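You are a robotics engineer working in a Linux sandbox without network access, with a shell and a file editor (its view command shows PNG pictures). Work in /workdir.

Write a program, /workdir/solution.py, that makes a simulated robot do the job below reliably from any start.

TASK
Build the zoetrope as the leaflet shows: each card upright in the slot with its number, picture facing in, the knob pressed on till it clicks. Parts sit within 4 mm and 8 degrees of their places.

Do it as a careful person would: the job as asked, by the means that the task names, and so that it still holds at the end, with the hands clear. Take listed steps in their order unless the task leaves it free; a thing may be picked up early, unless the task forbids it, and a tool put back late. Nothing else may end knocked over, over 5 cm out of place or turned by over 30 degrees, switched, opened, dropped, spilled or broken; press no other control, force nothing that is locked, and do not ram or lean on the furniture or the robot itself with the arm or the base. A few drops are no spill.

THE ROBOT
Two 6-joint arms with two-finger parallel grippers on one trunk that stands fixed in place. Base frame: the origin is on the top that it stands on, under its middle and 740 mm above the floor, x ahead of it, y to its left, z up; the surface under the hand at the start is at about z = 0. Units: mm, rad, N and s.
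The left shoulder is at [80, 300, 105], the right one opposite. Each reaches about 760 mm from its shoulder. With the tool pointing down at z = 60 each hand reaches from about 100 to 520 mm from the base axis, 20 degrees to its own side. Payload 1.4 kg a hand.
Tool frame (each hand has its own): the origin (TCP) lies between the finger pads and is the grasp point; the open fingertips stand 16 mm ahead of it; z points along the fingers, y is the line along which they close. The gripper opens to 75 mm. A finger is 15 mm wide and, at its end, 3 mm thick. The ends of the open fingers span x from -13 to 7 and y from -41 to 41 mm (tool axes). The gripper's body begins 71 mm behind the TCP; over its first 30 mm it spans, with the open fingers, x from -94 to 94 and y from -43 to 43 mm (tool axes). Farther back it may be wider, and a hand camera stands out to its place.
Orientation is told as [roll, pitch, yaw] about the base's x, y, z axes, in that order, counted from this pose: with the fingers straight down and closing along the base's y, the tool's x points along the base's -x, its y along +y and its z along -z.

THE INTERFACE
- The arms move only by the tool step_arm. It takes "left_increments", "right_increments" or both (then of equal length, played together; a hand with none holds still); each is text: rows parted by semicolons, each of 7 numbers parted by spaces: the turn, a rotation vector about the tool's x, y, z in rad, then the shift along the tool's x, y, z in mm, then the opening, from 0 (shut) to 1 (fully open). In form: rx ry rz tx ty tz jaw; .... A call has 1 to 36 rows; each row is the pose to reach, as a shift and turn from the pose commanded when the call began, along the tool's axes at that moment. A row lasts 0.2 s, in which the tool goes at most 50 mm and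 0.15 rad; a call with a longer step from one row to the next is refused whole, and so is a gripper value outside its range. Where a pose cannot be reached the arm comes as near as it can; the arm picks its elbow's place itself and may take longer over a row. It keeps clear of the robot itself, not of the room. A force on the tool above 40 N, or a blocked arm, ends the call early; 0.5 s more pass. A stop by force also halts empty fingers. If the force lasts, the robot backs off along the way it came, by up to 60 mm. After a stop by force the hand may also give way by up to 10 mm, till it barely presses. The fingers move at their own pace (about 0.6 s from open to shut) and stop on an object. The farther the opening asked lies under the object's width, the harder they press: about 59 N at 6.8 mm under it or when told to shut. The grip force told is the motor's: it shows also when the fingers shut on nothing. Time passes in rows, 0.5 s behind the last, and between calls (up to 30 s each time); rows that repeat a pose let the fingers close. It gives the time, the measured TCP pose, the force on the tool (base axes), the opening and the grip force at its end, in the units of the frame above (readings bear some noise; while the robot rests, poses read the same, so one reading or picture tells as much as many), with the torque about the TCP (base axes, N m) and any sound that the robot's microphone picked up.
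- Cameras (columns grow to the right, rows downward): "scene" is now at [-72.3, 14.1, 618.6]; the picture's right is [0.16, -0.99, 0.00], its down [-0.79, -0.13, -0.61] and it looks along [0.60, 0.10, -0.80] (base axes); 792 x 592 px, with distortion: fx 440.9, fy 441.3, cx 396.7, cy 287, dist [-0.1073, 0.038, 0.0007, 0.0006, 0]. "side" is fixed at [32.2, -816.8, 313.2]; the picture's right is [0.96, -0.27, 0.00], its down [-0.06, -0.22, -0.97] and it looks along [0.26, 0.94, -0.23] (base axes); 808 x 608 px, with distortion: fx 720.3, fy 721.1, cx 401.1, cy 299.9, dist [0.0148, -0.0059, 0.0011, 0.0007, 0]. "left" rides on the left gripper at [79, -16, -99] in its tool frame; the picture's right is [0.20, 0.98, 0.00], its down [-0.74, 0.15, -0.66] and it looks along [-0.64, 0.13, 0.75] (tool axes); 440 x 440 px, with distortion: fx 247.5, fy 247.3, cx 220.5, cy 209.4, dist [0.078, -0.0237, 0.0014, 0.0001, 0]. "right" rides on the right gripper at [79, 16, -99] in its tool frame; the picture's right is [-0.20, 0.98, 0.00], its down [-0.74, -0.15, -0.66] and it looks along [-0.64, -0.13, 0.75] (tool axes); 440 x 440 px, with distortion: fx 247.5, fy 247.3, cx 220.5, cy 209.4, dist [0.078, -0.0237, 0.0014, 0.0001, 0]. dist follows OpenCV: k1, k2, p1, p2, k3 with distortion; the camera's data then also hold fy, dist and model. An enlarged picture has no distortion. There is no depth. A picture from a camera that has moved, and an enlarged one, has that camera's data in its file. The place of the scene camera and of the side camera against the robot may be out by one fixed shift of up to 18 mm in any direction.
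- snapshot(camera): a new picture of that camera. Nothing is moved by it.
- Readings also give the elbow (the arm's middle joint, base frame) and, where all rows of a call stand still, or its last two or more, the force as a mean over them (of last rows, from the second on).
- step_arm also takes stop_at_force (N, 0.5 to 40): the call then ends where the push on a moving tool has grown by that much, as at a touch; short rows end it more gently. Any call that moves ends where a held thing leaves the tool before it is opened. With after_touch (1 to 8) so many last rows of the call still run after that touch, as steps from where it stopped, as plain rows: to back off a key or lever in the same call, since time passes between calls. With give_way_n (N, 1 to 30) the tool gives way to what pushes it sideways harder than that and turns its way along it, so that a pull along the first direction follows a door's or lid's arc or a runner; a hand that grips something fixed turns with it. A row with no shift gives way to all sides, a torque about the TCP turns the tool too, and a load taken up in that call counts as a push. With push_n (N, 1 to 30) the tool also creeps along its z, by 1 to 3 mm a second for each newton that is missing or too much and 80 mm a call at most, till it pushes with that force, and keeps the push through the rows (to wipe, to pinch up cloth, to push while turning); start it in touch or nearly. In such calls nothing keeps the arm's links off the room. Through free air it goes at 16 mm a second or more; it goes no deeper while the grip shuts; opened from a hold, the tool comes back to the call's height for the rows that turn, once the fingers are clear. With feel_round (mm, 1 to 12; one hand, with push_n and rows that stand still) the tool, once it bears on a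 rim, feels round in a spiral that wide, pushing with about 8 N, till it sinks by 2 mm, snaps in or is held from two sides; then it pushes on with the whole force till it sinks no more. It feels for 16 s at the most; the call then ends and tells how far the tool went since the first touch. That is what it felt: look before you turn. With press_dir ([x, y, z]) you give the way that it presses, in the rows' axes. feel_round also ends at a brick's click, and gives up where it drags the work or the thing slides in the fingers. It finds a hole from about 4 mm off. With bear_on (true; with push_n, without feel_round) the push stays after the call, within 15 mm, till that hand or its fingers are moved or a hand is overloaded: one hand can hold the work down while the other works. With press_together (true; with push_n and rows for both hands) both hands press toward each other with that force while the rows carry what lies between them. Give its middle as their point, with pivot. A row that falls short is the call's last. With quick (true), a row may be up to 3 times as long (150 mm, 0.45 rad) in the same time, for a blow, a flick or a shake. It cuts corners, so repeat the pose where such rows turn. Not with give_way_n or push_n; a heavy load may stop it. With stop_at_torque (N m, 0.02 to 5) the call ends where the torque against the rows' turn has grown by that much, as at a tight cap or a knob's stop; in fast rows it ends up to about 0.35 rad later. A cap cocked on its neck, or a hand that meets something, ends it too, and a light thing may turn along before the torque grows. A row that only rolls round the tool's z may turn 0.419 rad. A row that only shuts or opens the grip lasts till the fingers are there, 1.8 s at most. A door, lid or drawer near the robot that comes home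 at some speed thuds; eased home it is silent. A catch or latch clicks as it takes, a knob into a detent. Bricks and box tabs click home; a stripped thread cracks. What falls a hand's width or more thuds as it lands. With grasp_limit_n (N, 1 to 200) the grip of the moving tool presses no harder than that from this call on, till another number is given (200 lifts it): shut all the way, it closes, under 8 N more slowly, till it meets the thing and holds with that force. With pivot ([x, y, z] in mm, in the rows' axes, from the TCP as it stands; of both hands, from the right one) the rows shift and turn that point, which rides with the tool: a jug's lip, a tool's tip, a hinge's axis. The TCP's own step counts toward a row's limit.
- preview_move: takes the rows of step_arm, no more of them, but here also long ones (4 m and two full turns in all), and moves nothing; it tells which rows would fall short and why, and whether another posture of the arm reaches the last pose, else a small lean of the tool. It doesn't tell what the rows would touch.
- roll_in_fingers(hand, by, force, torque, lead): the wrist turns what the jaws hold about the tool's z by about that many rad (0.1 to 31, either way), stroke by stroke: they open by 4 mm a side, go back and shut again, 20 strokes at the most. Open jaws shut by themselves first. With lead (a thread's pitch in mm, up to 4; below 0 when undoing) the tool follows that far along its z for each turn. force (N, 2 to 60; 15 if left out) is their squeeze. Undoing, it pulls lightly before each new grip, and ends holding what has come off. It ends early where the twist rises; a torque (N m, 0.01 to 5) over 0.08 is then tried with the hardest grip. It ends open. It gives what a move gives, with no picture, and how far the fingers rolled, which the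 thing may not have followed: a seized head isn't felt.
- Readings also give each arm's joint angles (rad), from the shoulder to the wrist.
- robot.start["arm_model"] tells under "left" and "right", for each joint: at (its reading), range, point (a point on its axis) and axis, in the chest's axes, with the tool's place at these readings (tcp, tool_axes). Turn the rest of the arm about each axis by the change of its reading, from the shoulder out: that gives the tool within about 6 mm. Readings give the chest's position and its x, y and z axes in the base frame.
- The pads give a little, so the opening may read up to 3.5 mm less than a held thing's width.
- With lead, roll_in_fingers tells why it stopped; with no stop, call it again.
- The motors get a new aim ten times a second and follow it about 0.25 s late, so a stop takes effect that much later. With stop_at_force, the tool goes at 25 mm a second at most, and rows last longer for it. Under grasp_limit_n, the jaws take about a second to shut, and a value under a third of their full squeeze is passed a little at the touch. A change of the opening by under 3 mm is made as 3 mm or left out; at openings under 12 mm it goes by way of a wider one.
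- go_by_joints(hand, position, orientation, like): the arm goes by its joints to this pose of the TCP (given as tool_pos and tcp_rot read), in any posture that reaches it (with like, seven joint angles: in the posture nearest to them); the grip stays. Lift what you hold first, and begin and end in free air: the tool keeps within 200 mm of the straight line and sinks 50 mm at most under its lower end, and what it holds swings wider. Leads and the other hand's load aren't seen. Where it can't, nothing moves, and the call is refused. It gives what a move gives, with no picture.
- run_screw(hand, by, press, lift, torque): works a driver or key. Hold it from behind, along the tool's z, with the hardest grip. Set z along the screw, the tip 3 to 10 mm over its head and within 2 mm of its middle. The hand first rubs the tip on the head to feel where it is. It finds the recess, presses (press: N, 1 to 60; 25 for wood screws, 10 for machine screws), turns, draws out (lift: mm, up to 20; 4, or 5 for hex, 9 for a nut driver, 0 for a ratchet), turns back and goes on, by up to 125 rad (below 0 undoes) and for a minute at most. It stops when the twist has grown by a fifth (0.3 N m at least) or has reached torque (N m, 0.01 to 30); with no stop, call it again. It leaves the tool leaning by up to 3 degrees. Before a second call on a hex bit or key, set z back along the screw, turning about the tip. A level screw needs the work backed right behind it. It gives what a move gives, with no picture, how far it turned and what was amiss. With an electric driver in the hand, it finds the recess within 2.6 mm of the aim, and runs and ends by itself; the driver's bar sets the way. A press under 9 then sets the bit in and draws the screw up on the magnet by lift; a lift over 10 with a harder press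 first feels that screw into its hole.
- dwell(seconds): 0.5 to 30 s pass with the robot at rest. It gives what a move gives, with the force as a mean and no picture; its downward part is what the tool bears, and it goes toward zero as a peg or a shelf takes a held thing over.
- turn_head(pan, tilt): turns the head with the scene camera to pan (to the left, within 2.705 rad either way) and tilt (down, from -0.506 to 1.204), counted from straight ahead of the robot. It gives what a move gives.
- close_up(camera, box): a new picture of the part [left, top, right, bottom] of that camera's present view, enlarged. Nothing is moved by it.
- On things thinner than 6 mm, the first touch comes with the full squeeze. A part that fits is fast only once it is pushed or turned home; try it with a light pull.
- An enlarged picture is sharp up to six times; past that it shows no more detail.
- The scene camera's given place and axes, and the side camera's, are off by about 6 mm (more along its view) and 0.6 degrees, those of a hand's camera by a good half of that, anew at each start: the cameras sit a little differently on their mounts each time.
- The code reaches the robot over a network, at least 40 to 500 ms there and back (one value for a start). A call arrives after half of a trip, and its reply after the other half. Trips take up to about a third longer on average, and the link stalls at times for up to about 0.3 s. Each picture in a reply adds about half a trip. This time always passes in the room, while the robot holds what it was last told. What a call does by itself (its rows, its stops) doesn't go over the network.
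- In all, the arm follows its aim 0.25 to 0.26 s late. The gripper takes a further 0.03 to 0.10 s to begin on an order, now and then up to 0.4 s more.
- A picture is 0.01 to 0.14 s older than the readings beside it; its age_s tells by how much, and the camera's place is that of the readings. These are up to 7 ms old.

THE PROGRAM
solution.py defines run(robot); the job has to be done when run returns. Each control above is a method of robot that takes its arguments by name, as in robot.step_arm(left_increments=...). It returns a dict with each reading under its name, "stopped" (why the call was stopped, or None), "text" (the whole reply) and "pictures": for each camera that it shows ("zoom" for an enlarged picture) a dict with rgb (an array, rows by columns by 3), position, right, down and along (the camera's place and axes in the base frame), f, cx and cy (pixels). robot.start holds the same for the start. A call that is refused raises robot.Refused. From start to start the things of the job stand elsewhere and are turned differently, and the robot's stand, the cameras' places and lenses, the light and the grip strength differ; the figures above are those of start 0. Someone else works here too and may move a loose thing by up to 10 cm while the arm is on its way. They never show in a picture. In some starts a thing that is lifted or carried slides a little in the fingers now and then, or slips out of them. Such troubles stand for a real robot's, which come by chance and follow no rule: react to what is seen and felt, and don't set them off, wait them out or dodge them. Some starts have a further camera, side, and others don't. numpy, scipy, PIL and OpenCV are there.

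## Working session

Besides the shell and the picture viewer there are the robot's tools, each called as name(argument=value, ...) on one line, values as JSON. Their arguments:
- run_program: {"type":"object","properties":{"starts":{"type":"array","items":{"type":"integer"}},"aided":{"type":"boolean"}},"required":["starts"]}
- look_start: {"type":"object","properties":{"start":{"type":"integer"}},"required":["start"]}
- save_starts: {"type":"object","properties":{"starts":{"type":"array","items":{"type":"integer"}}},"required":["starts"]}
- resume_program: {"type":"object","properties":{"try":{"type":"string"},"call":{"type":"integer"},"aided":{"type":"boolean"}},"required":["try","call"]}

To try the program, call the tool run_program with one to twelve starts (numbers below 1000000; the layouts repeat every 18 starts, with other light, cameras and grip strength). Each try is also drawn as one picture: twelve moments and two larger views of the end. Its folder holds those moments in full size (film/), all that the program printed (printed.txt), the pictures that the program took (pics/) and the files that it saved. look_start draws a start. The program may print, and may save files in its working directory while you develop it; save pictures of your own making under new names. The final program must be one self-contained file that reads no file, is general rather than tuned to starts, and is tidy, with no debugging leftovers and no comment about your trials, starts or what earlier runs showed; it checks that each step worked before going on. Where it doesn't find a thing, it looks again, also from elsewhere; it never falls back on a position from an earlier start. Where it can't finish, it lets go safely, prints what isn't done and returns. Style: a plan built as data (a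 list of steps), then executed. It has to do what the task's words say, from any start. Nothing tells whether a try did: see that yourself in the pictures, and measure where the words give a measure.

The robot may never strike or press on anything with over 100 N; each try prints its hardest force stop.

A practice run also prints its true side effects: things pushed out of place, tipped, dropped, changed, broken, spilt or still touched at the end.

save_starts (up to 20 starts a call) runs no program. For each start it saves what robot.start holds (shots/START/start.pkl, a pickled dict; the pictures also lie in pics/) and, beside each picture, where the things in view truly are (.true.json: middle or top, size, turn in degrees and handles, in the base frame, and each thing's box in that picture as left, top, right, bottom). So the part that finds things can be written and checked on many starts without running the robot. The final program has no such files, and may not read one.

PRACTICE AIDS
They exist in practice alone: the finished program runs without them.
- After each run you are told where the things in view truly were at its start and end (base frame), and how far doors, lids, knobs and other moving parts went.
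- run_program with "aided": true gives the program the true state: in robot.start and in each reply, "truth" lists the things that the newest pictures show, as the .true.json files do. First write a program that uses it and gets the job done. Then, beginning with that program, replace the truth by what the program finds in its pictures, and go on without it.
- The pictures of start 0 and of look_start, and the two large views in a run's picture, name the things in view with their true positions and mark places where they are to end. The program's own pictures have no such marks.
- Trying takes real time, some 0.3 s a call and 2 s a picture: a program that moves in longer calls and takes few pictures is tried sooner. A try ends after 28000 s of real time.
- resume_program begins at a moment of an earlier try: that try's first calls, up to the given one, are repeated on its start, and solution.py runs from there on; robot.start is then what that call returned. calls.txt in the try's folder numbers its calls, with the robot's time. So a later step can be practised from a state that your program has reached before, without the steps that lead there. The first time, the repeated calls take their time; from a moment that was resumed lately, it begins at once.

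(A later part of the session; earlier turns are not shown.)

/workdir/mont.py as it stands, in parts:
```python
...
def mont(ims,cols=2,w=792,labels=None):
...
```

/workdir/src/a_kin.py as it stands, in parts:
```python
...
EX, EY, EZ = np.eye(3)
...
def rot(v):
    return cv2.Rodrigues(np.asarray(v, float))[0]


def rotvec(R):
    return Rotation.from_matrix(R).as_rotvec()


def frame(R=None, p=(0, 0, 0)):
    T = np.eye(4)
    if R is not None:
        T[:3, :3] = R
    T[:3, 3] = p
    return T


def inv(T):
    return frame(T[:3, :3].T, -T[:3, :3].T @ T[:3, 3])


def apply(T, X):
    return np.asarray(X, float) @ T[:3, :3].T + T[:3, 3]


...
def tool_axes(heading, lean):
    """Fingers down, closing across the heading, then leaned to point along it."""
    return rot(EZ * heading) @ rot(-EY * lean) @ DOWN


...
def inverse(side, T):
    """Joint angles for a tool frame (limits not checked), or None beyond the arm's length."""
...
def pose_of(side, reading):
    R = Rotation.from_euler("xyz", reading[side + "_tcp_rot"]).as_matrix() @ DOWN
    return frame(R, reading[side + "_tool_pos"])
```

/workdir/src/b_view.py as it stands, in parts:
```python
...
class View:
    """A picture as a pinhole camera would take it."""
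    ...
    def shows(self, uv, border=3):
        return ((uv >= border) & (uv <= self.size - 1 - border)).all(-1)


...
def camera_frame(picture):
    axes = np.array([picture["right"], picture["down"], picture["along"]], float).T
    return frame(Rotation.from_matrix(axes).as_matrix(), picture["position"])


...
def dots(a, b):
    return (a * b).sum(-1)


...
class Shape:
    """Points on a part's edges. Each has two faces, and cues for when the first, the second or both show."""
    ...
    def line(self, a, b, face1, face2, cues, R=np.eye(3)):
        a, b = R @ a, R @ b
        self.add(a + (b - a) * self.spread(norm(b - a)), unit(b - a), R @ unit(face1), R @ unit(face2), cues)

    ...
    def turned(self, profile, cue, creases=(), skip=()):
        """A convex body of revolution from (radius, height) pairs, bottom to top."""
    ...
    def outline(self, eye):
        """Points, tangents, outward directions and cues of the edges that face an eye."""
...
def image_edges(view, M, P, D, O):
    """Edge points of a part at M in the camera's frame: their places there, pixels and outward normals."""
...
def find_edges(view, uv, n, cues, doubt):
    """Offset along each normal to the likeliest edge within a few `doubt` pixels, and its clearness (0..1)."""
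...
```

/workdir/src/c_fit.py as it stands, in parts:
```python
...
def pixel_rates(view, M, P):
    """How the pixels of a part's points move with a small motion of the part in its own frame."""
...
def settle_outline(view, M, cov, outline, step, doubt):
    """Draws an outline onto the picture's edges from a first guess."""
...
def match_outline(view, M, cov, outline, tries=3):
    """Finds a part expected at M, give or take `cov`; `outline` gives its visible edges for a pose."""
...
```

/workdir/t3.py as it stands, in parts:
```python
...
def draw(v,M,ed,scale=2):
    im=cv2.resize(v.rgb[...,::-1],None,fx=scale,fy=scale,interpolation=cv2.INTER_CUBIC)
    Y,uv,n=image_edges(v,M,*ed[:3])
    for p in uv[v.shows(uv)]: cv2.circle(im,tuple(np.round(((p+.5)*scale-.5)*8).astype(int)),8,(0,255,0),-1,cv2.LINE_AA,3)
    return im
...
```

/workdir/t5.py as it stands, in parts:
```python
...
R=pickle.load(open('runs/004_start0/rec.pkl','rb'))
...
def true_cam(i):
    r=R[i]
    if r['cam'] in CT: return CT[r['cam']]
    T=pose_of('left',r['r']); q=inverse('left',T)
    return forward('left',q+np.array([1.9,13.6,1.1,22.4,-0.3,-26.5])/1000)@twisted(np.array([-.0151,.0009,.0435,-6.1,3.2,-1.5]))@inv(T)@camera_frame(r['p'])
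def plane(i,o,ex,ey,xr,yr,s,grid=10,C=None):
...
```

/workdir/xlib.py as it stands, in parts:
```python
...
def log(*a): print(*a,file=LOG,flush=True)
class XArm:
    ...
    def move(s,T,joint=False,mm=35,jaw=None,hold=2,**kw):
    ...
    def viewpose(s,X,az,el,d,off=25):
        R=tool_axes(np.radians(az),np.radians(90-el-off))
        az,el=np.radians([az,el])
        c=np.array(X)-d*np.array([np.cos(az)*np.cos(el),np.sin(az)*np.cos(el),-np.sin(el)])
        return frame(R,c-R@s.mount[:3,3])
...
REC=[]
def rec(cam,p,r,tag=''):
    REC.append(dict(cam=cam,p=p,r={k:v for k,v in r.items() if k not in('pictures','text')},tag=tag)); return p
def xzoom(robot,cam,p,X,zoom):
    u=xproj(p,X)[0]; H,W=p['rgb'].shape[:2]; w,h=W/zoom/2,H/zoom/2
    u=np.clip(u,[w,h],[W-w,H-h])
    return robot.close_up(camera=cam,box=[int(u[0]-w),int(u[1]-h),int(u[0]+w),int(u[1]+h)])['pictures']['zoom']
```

View /workdir/v/a.jpg

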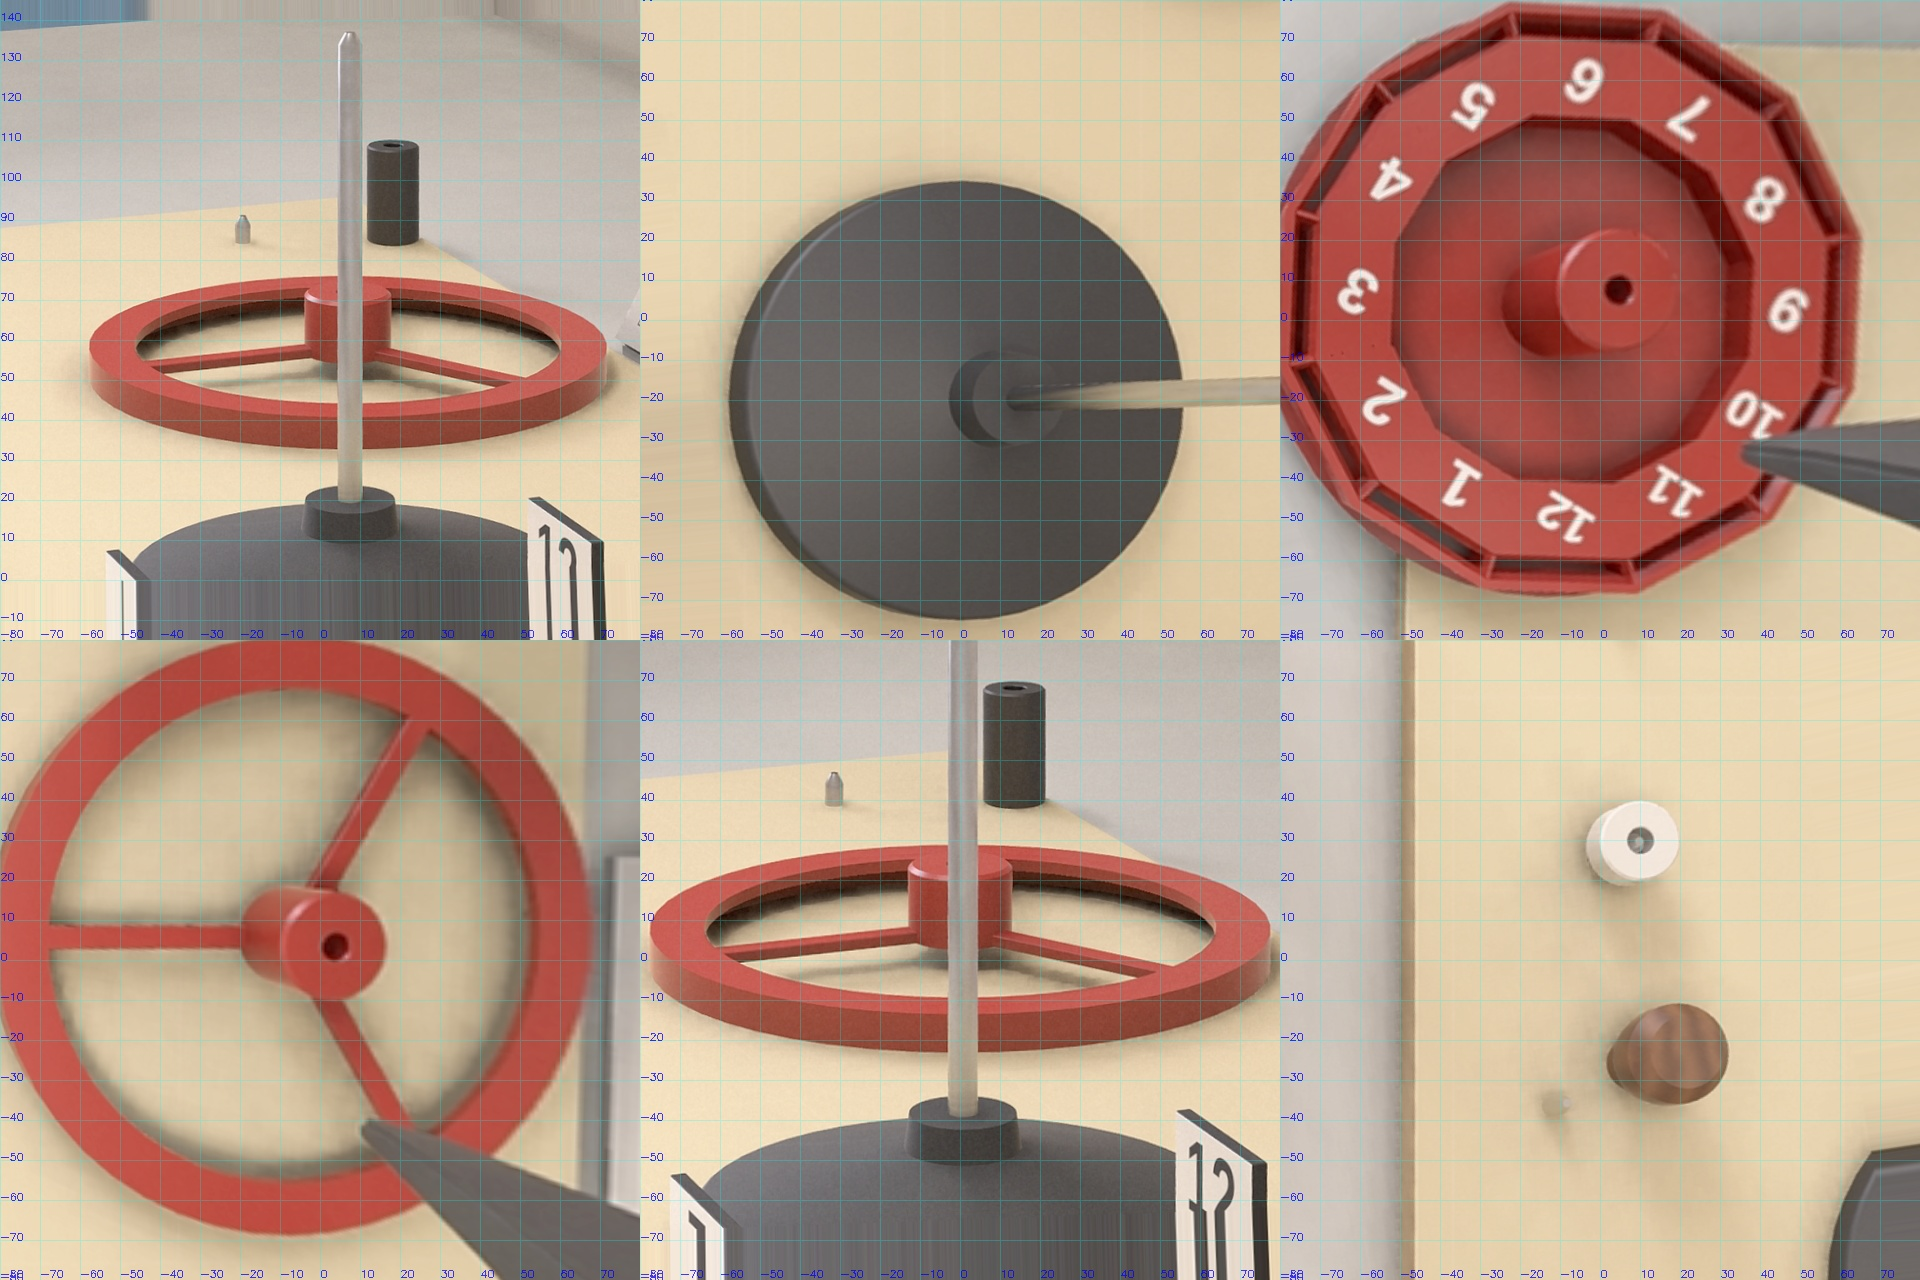

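```bash
cd /workdir; cat > t6.py <<'E'
from t5 import *
def bored(s,r,z): s.rim(r,z,(0,1),(-1,0),(ANY,NONE,ANY))
def stand(r=55,h=5,r2=54,h2=6,rb=11.5,hb=13.5,rb2=11,hb2=20,rs=3,hs=136.5,rt=1.2,ht=140):
    s=Shape(3); s.turned([(r,0),(r,h),(r2,h2),(rb,hb)],DARK,skip=(3,)); s.turned([(rb,hb),(rb2,hb2)],ANY,creases=(1,)); s.turned([(rs,hb2),(rs,hs),(rt,ht)],ANY,skip=(0,)); return s
def bush(cue):
    def f(r,h,c=.8,b=3.4):
        s=Shape(1); s.turned([(r-c,0),(r,c),(r,h-c),(r-c,h)],cue,creases=(3,)); bored(s,b,h); return s
    return f
def knob(r0=7,h0=12,r1=10.5,r2=12.5,h2=21,r3=9,h3=26):
    s=Shape(1); s.turned([(r0,0),(r0,h0)],RED,skip=(1,)); s.turned([(r1,h0),(r2,h2),(r3,h3)],RED); return s
def ring(R=78,H=10,ri=60,rh=13,z0=2,b=3.4,w=2.7,zs=7,c=1):
    s=Shape(2); s.turned([(R,0),(R,H)],RED,creases=(1,)); s.solids=[]
    s.rim(ri,H,(0,1),(-1,0),(RED,NONE,NONE))
    s.turned([(rh,z0),(rh,24-c),(rh-c,24)],RED,creases=(2,)); bored(s,b,24)
    for k in range(3):
        for sg in(-1,1): s.line([16,sg*w,zs],[57,sg*w,zs],EZ,EY*sg,(RED,NONE,NONE),rot(EZ*math.radians(30+120*k)))
    return s
t15=math.tan(math.pi/12)
def disc(R=77.5,hp=4,ao=73.5,H=14,ai=45,m0=65,m1=71.3,t0=66.3,t1=69.7,ht=11.5,rh=14,b=3.4,c=1):
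    s=Shape(2); s.turned([(R,0),(R,hp)],RED); s.turned([(rh,hp),(rh,34-c),(rh-c,34)],ANY,creases=(2,)); bored(s,b,34)
    for k in range(12):
        Q=rot(EZ*k*math.pi/6)
        s.line([ao,-ao*t15,H],[ao,ao*t15,H],EZ,EX,(RED,NONE,RED),Q)
        s.line([ai,-ai*t15,H],[ai,ai*t15,H],EZ,-EX,(RED,NONE,RED),Q)
        s.line([m0,-14,H],[m0,14,H],EZ,[1,0,.6],(RED,NONE,RED),Q)
        s.line([m1,-14,H],[m1,14,H],EZ,[-1,0,.6],(RED,NONE,RED),Q)
        s.line([t0,-14,ht],[t0,14,ht],[1,0,.6],EX,(RED,NONE,RED),Q)
        s.line([t1,-14,ht],[t1,14,ht],[-1,0,.6],-EX,(RED,NONE,RED),Q)
    return s
def survey(make,B,views,fixed=(),known=True,**given):
    import inspect
    d={k:float(p.default) for k,p in inspect.signature(make).parameters.items() if p.default is not p.empty}; d.update(given)
    names=[k for k in d if k not in fixed]; n=len(names)
    V=[View(R[i]['p'],'') for i in views]; Ms=[None]*len(V)
    for it in range(7):
        S=make(**d); Ss=[make(**{**d,k:d[k]+1e-5}) for k in names]
        H=np.eye(n+2)*0.5; g=np.zeros(n+2); sc=[]
        if known: H[n:,n:]*=1e6
        for j,(i,v) in enumerate(zip(views,V)):
            M=inv(true_cam(i))@B
            cov=np.diag(np.array([.02]*3+[6]*3 if R[i]['cam']=='left' else [.004]*3+[.4]*3)**2)
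            m=match_outline(v,M,cov,lambda M:S.outline(inv(M)[:3,3]),6) if it==0 else settle_outline(v,M,cov,lambda M:S.outline(inv(M)[:3,3]),np.r_[rotvec((inv(M)@Ms[j])[:3,:3]),(inv(M)@Ms[j])[:3,3]],2)
            Ms[j]=m.M; sc.append(m.score); eye=inv(m.M)[:3,3]; e=S.outline(eye)
            Y,uv,nn=image_edges(v,m.M,*e[:3]); k=v.shows(uv); db=max(1,(.6*v.f[0]/Y[:,2].mean())*.7**it)
            off,cl=find_edges(v,uv[k],nn[k],e[3][k],db)
            J=np.einsum("ni,nij->nj",nn[k],pixel_rates(v,m.M,e[0][k]))
            Jd=np.stack([dots(J[:,3:],(s.outline(eye)[0]-e[0])[k]/1e-5) for s in Ss]+[J[:,3],J[:,4]],1)
            w=cl/(1+(off/(1.5*db))**2)**2*.5
            Pi=np.linalg.inv(cov); A=np.linalg.inv(J.T@(J*w[:,None])+Pi); Cx=Jd.T@(J*w[:,None])
            H+=Jd.T@(Jd*w[:,None])-Cx@A@Cx.T; g+=Jd.T@(w*off)-Cx@A@(J.T@(w*off)-Pi@m.step)
        x=np.linalg.solve(H,g)
        for k,dx in zip(names,x): d[k]+=dx
        B=B@frame(None,[*x[n:],0])
    print({k:round(float(x),2) for k,x in d.items()},B[:3,3],np.array(sc)*100)
    return [draw(v,M,S.outline(inv(M)[:3,3])) for v,M in zip(V,Ms)],Ms
if __name__=='__main__':
    a=survey(stand,frame(None,[360,30,10]),[65,67,98,99,97],known=False)[0]
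    b=survey(bush(GOLD),frame(None,[144,96,0]),[77,100],r=12,h=12)[0]
    c=survey(bush(DARK),frame(None,[509,364,10]),[56,58,106,107],r=9,h=33)[0]
    d=survey(bush(WHITE),frame(None,[248,140,18]),[73,75,100,101],r=10,h=8,known=False)[0]
    e=survey(knob,frame(None,[255,86,10]),[69,71,100,101],known=False)[0]
    f=survey(ring,frame(rot(-EZ*np.pi/2),[435,220,10]),[60,61,63,96,97])[0]
    g,Ms=survey(disc,frame(rot(EZ*np.radians(148)),[237,359,10]),[50,52,54,94],fixed=('R',))
    pickle.dump(Ms,open('v/discM.pkl','wb'))
    cv2.imwrite('v/a.jpg',mont([a[0],d[0],e[0],f[2],g[0],g[1]],3,640))
E
python3 t6.py
```

```text
{'r': 54.78, 'h': 6.6, 'r2': 53.85, 'h2': 7.99, 'rb': 10.91, 'hb': 16.16, 'rb2': 11.46, 'hb2': 21.47, 'rs': 3.01, 'hs': 137.14, 'rt': 1.13, 'ht': 140.22} [360.2  30.2  10. ] [79.  91.5 80.5 61.3 59.6]
{'c': 0.41, 'b': 3.64, 'r': 11.83, 'h': 12.31} [144.  96.   0.] [86.7 90.1]
{'c': 0.5, 'b': 3.2, 'r': 8.92, 'h': 32.43} [509. 364.  10.] [87.8 85.7 92.  87.1]
{'c': 0.01, 'b': 3.32, 'r': 9.92, 'h': 6.91} [249.8 140.   18. ] [85.9 90.6 88.9 65.4]
{'r0': 6.95, 'h0': 12.15, 'r1': 11.55, 'r2': 12.51, 'h2': 20.9, 'r3': 8.96, 'h3': 25.02} [256.1  86.   10. ] [78.7 73.2 81.9 75.1]Traceback (most recent call last):
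  File "/workdir/t6.py", line 62, in <module>
    f=survey(ring,frame(rot(-EZ*np.pi/2),[435,220,10]),[60,61,63,96,97])[0]
      ~~~~~~^^^^^^^^^^^^^^^^^^^^^^^^^^^^^^^^^^^^^^^^^^^^^^^^^^^^^^^^^^^^
  File "/workdir/t6.py", line 47, in survey
    Jd=np.stack([dots(J[:,3:],(s.outline(eye)[0]-e[0])[k]/1e-5) for s in Ss]+[J[:,3],J[:,4]],1)
                               ~~~~~~~~~~~~~~~~~^~~~~
ValueError: operands could not be broadcast together with shapes (560,3) (562,3) 
```

View /workdir/v/a.jpg

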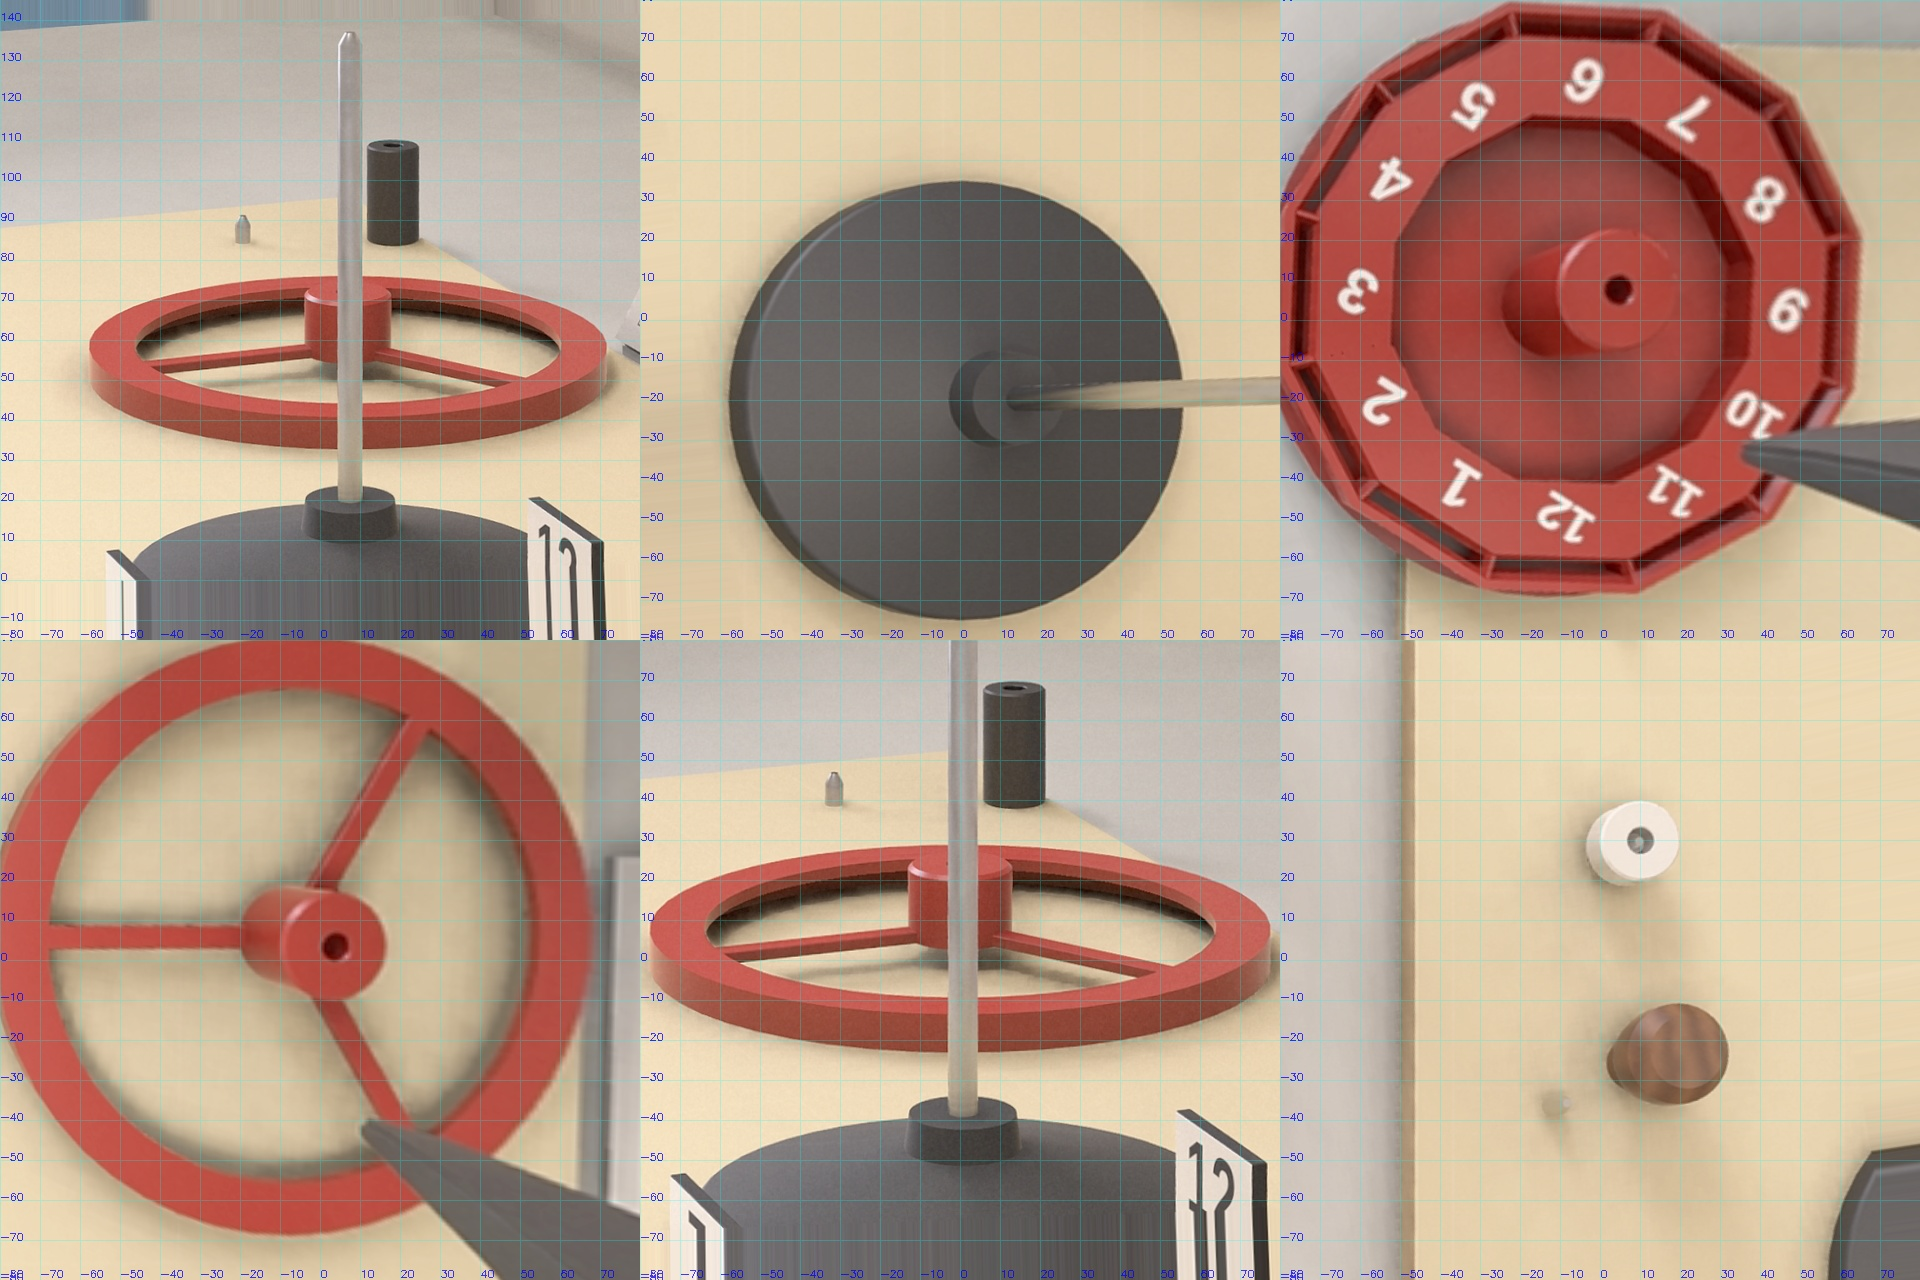

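```bash
cd /workdir; rm v/a.jpg; sed -i 's/    names=\[k for k in d if k not in fixed\]/    d={k:x+0.001*np.random.rand() for k,x in d.items()}; names=[k for k in d if k not in fixed]/' t6.py; sed -i 's/mont(\[a\[0\],d\[0\],e\[0\],f\[2\],g\[0\],g\[1\]\],3,640)/mont([a[0],d[0],e[0],f[2],g[2],g[1]],3,520)/' t6.py; python3 t6.py | tail -2
```

```text
{'c': 0.01, 'b': 3.32, 'r': 9.92, 'h': 6.91} [249.8 140.   18. ] [85.9 90.6 88.9 65.4]
{'r0': 6.95, 'h0': 12.15, 'r1': 11.55, 'r2': 12.51, 'h2': 20.9, 'r3': 8.96, 'h3': 25.02} [256.1  86.   10. ] [78.7 73.2 81.9 74.8]Traceback (most recent call last):
  File "/workdir/t6.py", line 62, in <module>
    f=survey(ring,frame(rot(-EZ*np.pi/2),[435,220,10]),[60,61,63,96,97])[0]
      ~~~~~~^^^^^^^^^^^^^^^^^^^^^^^^^^^^^^^^^^^^^^^^^^^^^^^^^^^^^^^^^^^^
  File "/workdir/t6.py", line 47, in survey
    Jd=np.stack([dots(J[:,3:],(s.outline(eye)[0]-e[0])[k]/1e-5) for s in Ss]+[J[:,3],J[:,4]],1)
                               ~~~~~~~~~~~~~~~~~^~~~~
ValueError: operands could not be broadcast together with shapes (553,3) (555,3) 
```

View /workdir/v/a.jpg

```text
The path /workdir/v/a.jpg does not exist. Please provide a valid path.
```

```bash
cd /workdir; sed -i 's/\[57,sg/[56,sg/' t6.py; python3 t6.py | tail -2
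```

```text
{'R': 77.34, 'H': 8.94, 'ri': 60.77, 'rh': 12.77, 'z0': 5.87, 'b': 3.23, 'w': 2.88, 'zs': 8.73, 'c': 0.85} [435. 220.  10.] [76.4 78.  73.4 76.4 67.4]
{'R': 77.5, 'hp': 4.24, 'ao': 74.06, 'H': 13.1, 'ai': 46.05, 'm0': 65.5, 'm1': 70.56, 't0': 66.48, 't1': 70.02, 'ht': 11.16, 'rh': 13.95, 'b': 3.03, 'c': 0.95} [237. 359.  10.] [58.4 64.9 56.3 59.8]
```

View /workdir/v/a.jpg

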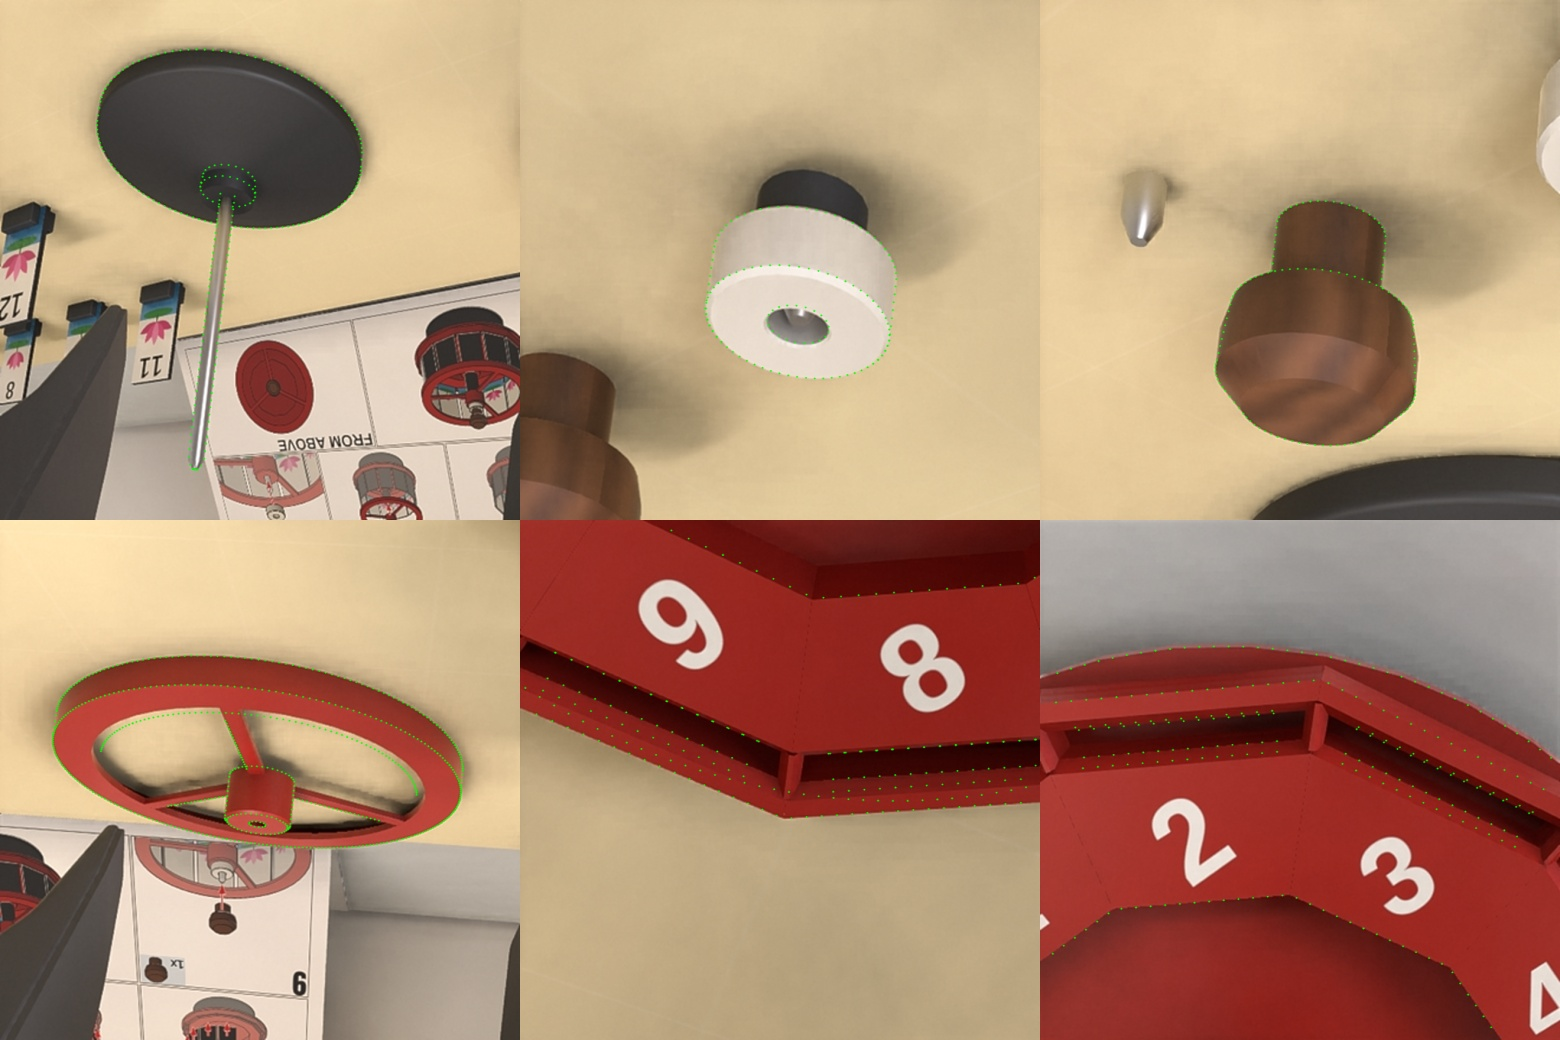

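```bash
cd /workdir; sed -i 's/ri=60,/ri=64,/' t6.py; python3 t6.py | tail -2; cat > t7.py <<'E'
from t5 import *
Ms=pickle.load(open('v/discM.pkl','rb'))
ims=[]
for i,M,n in((52,Ms[1],2),(52,Ms[1],3),(54,Ms[2],9),(94,Ms[3],10)):
    a=np.radians(90-30*(n-1)); u=np.array([np.cos(a),np.sin(a),0])
    im=plane(i,[0,0,13.1],np.cross(u,EZ),u,(-22,22),(60,78),18,2,C=inv(M)); ims.append(im)
cv2.imwrite('v/a.jpg',mont(ims,2,792))
E
python3 t7.py
```

```text
{'R': 77.34, 'H': 8.95, 'ri': 63.9, 'rh': 12.74, 'z0': 5.43, 'b': 3.22, 'w': 2.86, 'zs': 8.74, 'c': 0.82} [435. 220.  10.] [86.5 71.9 84.8 89.2 79.1]
{'R': 77.5, 'hp': 4.23, 'ao': 74.06, 'H': 13.1, 'ai': 46.05, 'm0': 65.5, 'm1': 70.56, 't0': 66.48, 't1': 70.02, 'ht': 11.16, 'rh': 13.95, 'b': 3.03, 'c': 0.95} [237. 359.  10.] [58.3 66.9 56.7 60.1]
```

View /workdir/v/a.jpg

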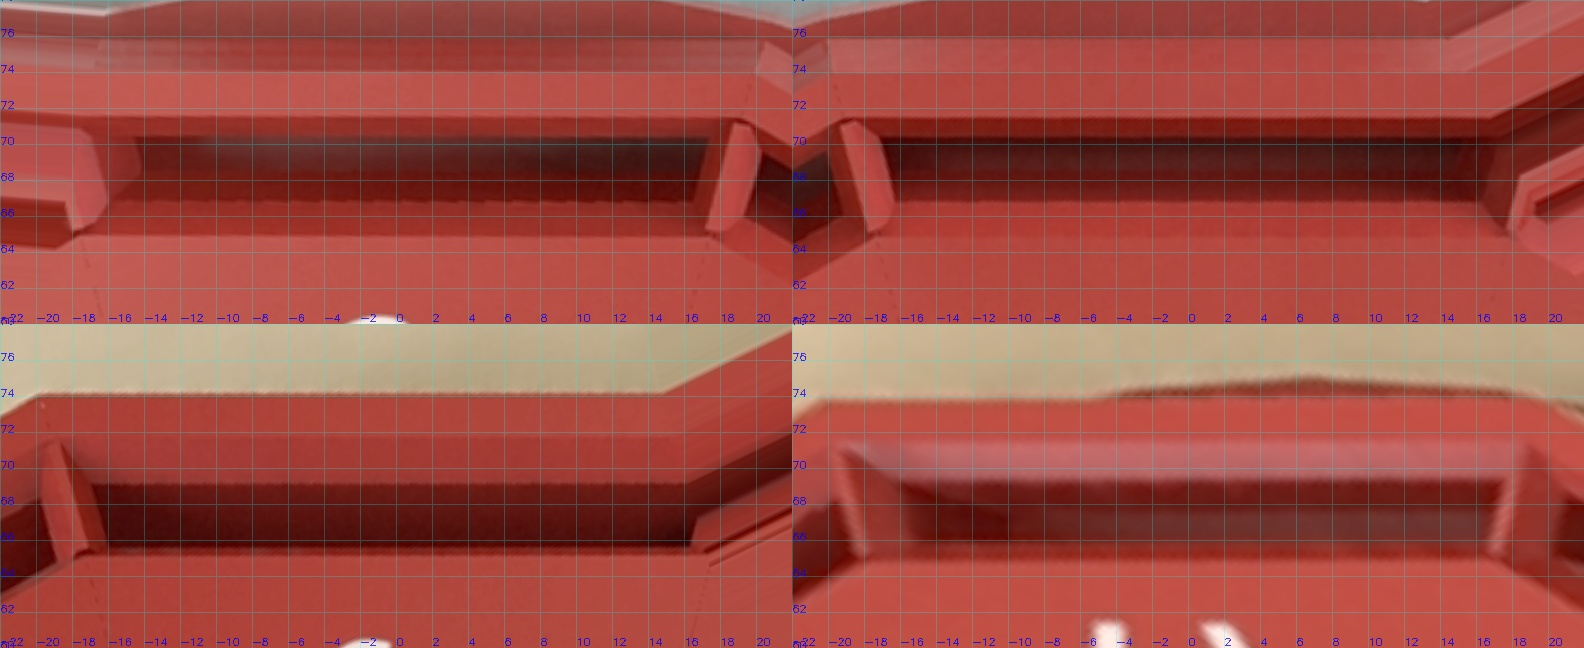

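```bash
cd /workdir; cat > x3.py <<'E'
def run(robot):
    L,Rr=XArm(robot,'left'),XArm(robot,'right')
    for A,s in ((L,1),(Rr,-1)):
        A.move(frame(tool_axes(0,0.3),[330,s*300,200]),joint=True)
        for j in (1,0.45,0.1):
            A.move(A.C,jaw=j,hold=5)
            P=pose_of(A.side,A.r)
            p=rec(A.side,robot.snapshot(camera=A.side)['pictures'][A.side],A.r,'jaw')
            for y in ((-37,37) if j==1 else (0,)):
                rec(A.side,xzoom(robot,A.side,p,apply(P,[0,y,0]),5),A.r,'tip')
    L.move(frame(tool_axes(0,0.3),[300,170,210]),joint=True,jaw=0,hold=5)
    P=pose_of('left',L.r)
    T=Rr.viewpose(P[:3,3],90,5,260,30); log(inverse('right',T))
    Rr.move(frame(tool_axes(0,0.6),[280,-300,260]),joint=True,jaw=1)
    Rr.move(T,joint=True,hold=5)
    p=rec('right',robot.snapshot(camera='right')['pictures']['right'],Rr.r,'other')
    rec('right',xzoom(robot,'right',p,P[:3,3],6),Rr.r,'other')
    rec('right',xzoom(robot,'right',p,apply(P,[-20,0,-40]),2.5),Rr.r,'other')
    rec('scene',xzoom(robot,'scene',robot.start['pictures']['scene'],apply(P,[0,0,-60]),2.5),Rr.r,'other')
    pickle.dump(REC,open('rec.pkl','wb'))
E
cat src/a_kin.py xlib.py x3.py > solution.py
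```

```text
(no output)
```

run_program(starts=[1], aided=true)

```text
start 1: the program ran to its end; ended at 29 s after 29 calls; force stops 0; side effects: none; picture: runs/005_start1/film.png
truly, at the start (base frame, mm): bearing collar middle [242.0, 44.0, 16.0], turned 61.0 degrees; slotted disc middle [312.0, 370.0, 27.0], turned -18.0 degrees; spacer sleeve middle [464.0, 371.0, 26.0], turned 66.0 degrees; picture card middle [260.0, -155.0, 41.0], turned -90.0 degrees; picture card middle [260.0, -227.0, 41.0], turned -90.0 degrees; picture card middle [260.0, -299.0, 41.0], turned -90.0 degrees; picture card middle [260.0, -371.0, 41.0], turned -90.0 degrees; picture card middle [355.0, -155.0, 41.0], turned -90.0 degrees; picture card middle [355.0, -227.0, 41.0], turned -90.0 degrees; picture card middle [355.0, -299.0, 41.0], turned -90.0 degrees; picture card middle [355.0, -371.0, 41.0], turned -90.0 degrees; picture card middle [450.0, -155.0, 41.0], turned -90.0 degrees; picture card middle [450.0, -227.0, 41.0], turned -90.0 degrees; picture card middle [450.0, -299.0, 41.0], turned -90.0 degrees; picture card middle [450.0, -371.0, 41.0], turned -90.0 degrees; top ring middle [435.0, 170.0, 22.0], turned -90.0 degrees
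truly, at the end (base frame, mm): bearing collar middle [242.0, 44.0, 16.0], turned 61.0 degrees; slotted disc middle [312.0, 370.0, 27.0], turned -18.0 degrees; spacer sleeve middle [464.0, 371.0, 26.0], turned 66.0 degrees; picture card middle [260.0, -155.0, 41.0], turned -90.0 degrees; picture card middle [260.0, -227.0, 41.0], turned -90.0 degrees; picture card middle [260.0, -299.0, 41.0], turned -90.0 degrees; picture card middle [260.0, -371.0, 41.0], turned -90.0 degrees; picture card middle [355.0, -155.0, 41.0], turned -90.0 degrees; picture card middle [355.0, -227.0, 41.0], turned -90.0 degrees; picture card middle [355.0, -299.0, 41.0], turned -90.0 degrees; picture card middle [355.0, -371.0, 41.0], turned -90.0 degrees; picture card middle [450.0, -155.0, 41.0], turned -90.0 degrees; picture card middle [450.0, -227.0, 41.0], turned -90.0 degrees; picture card middle [450.0, -299.0, 41.0], turned -90.0 degrees; picture card middle [450.0, -371.0, 41.0], turned -90.0 degrees; top ring middle [435.0, 170.0, 22.0], turned -90.0 degrees
```

```bash
cd /workdir; cat runs/005*/log.txt; cat > t8.py <<'E'
import t5
from t5 import *
R[:]=pickle.load(open('runs/005_start1/rec.pkl','rb'))
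S=[(i,r) for i,r in enumerate(R) if r['tag']=='tip' and r['cam']=='left']
ims=[(255*(r['p']['rgb'][...,::-1]/255)**.6).astype(np.uint8) for i,r in S]
n=len(R); P=pose_of('left',R[-2]['r'])
ims+=[plane(n-3,[0,0,0],EX,-EZ,(-35,25),(-25,35),8,5,C=inv(P)@camera_frame(R[n-3]['p'])),plane(n-4,[0,0,0],EX,-EZ,(-130,110),(-40,200),2,20,C=inv(P)@camera_frame(R[n-4]['p'])),R[-2]['p']['rgb'][...,::-1],R[-1]['p']['rgb'][:,100:690,::-1]]
cv2.imwrite('v/a.jpg',mont(ims,4,480))
E
python3 t8.py
```

```text
[0.7 0.1 1.5 0.8 0.7 0.6]
```

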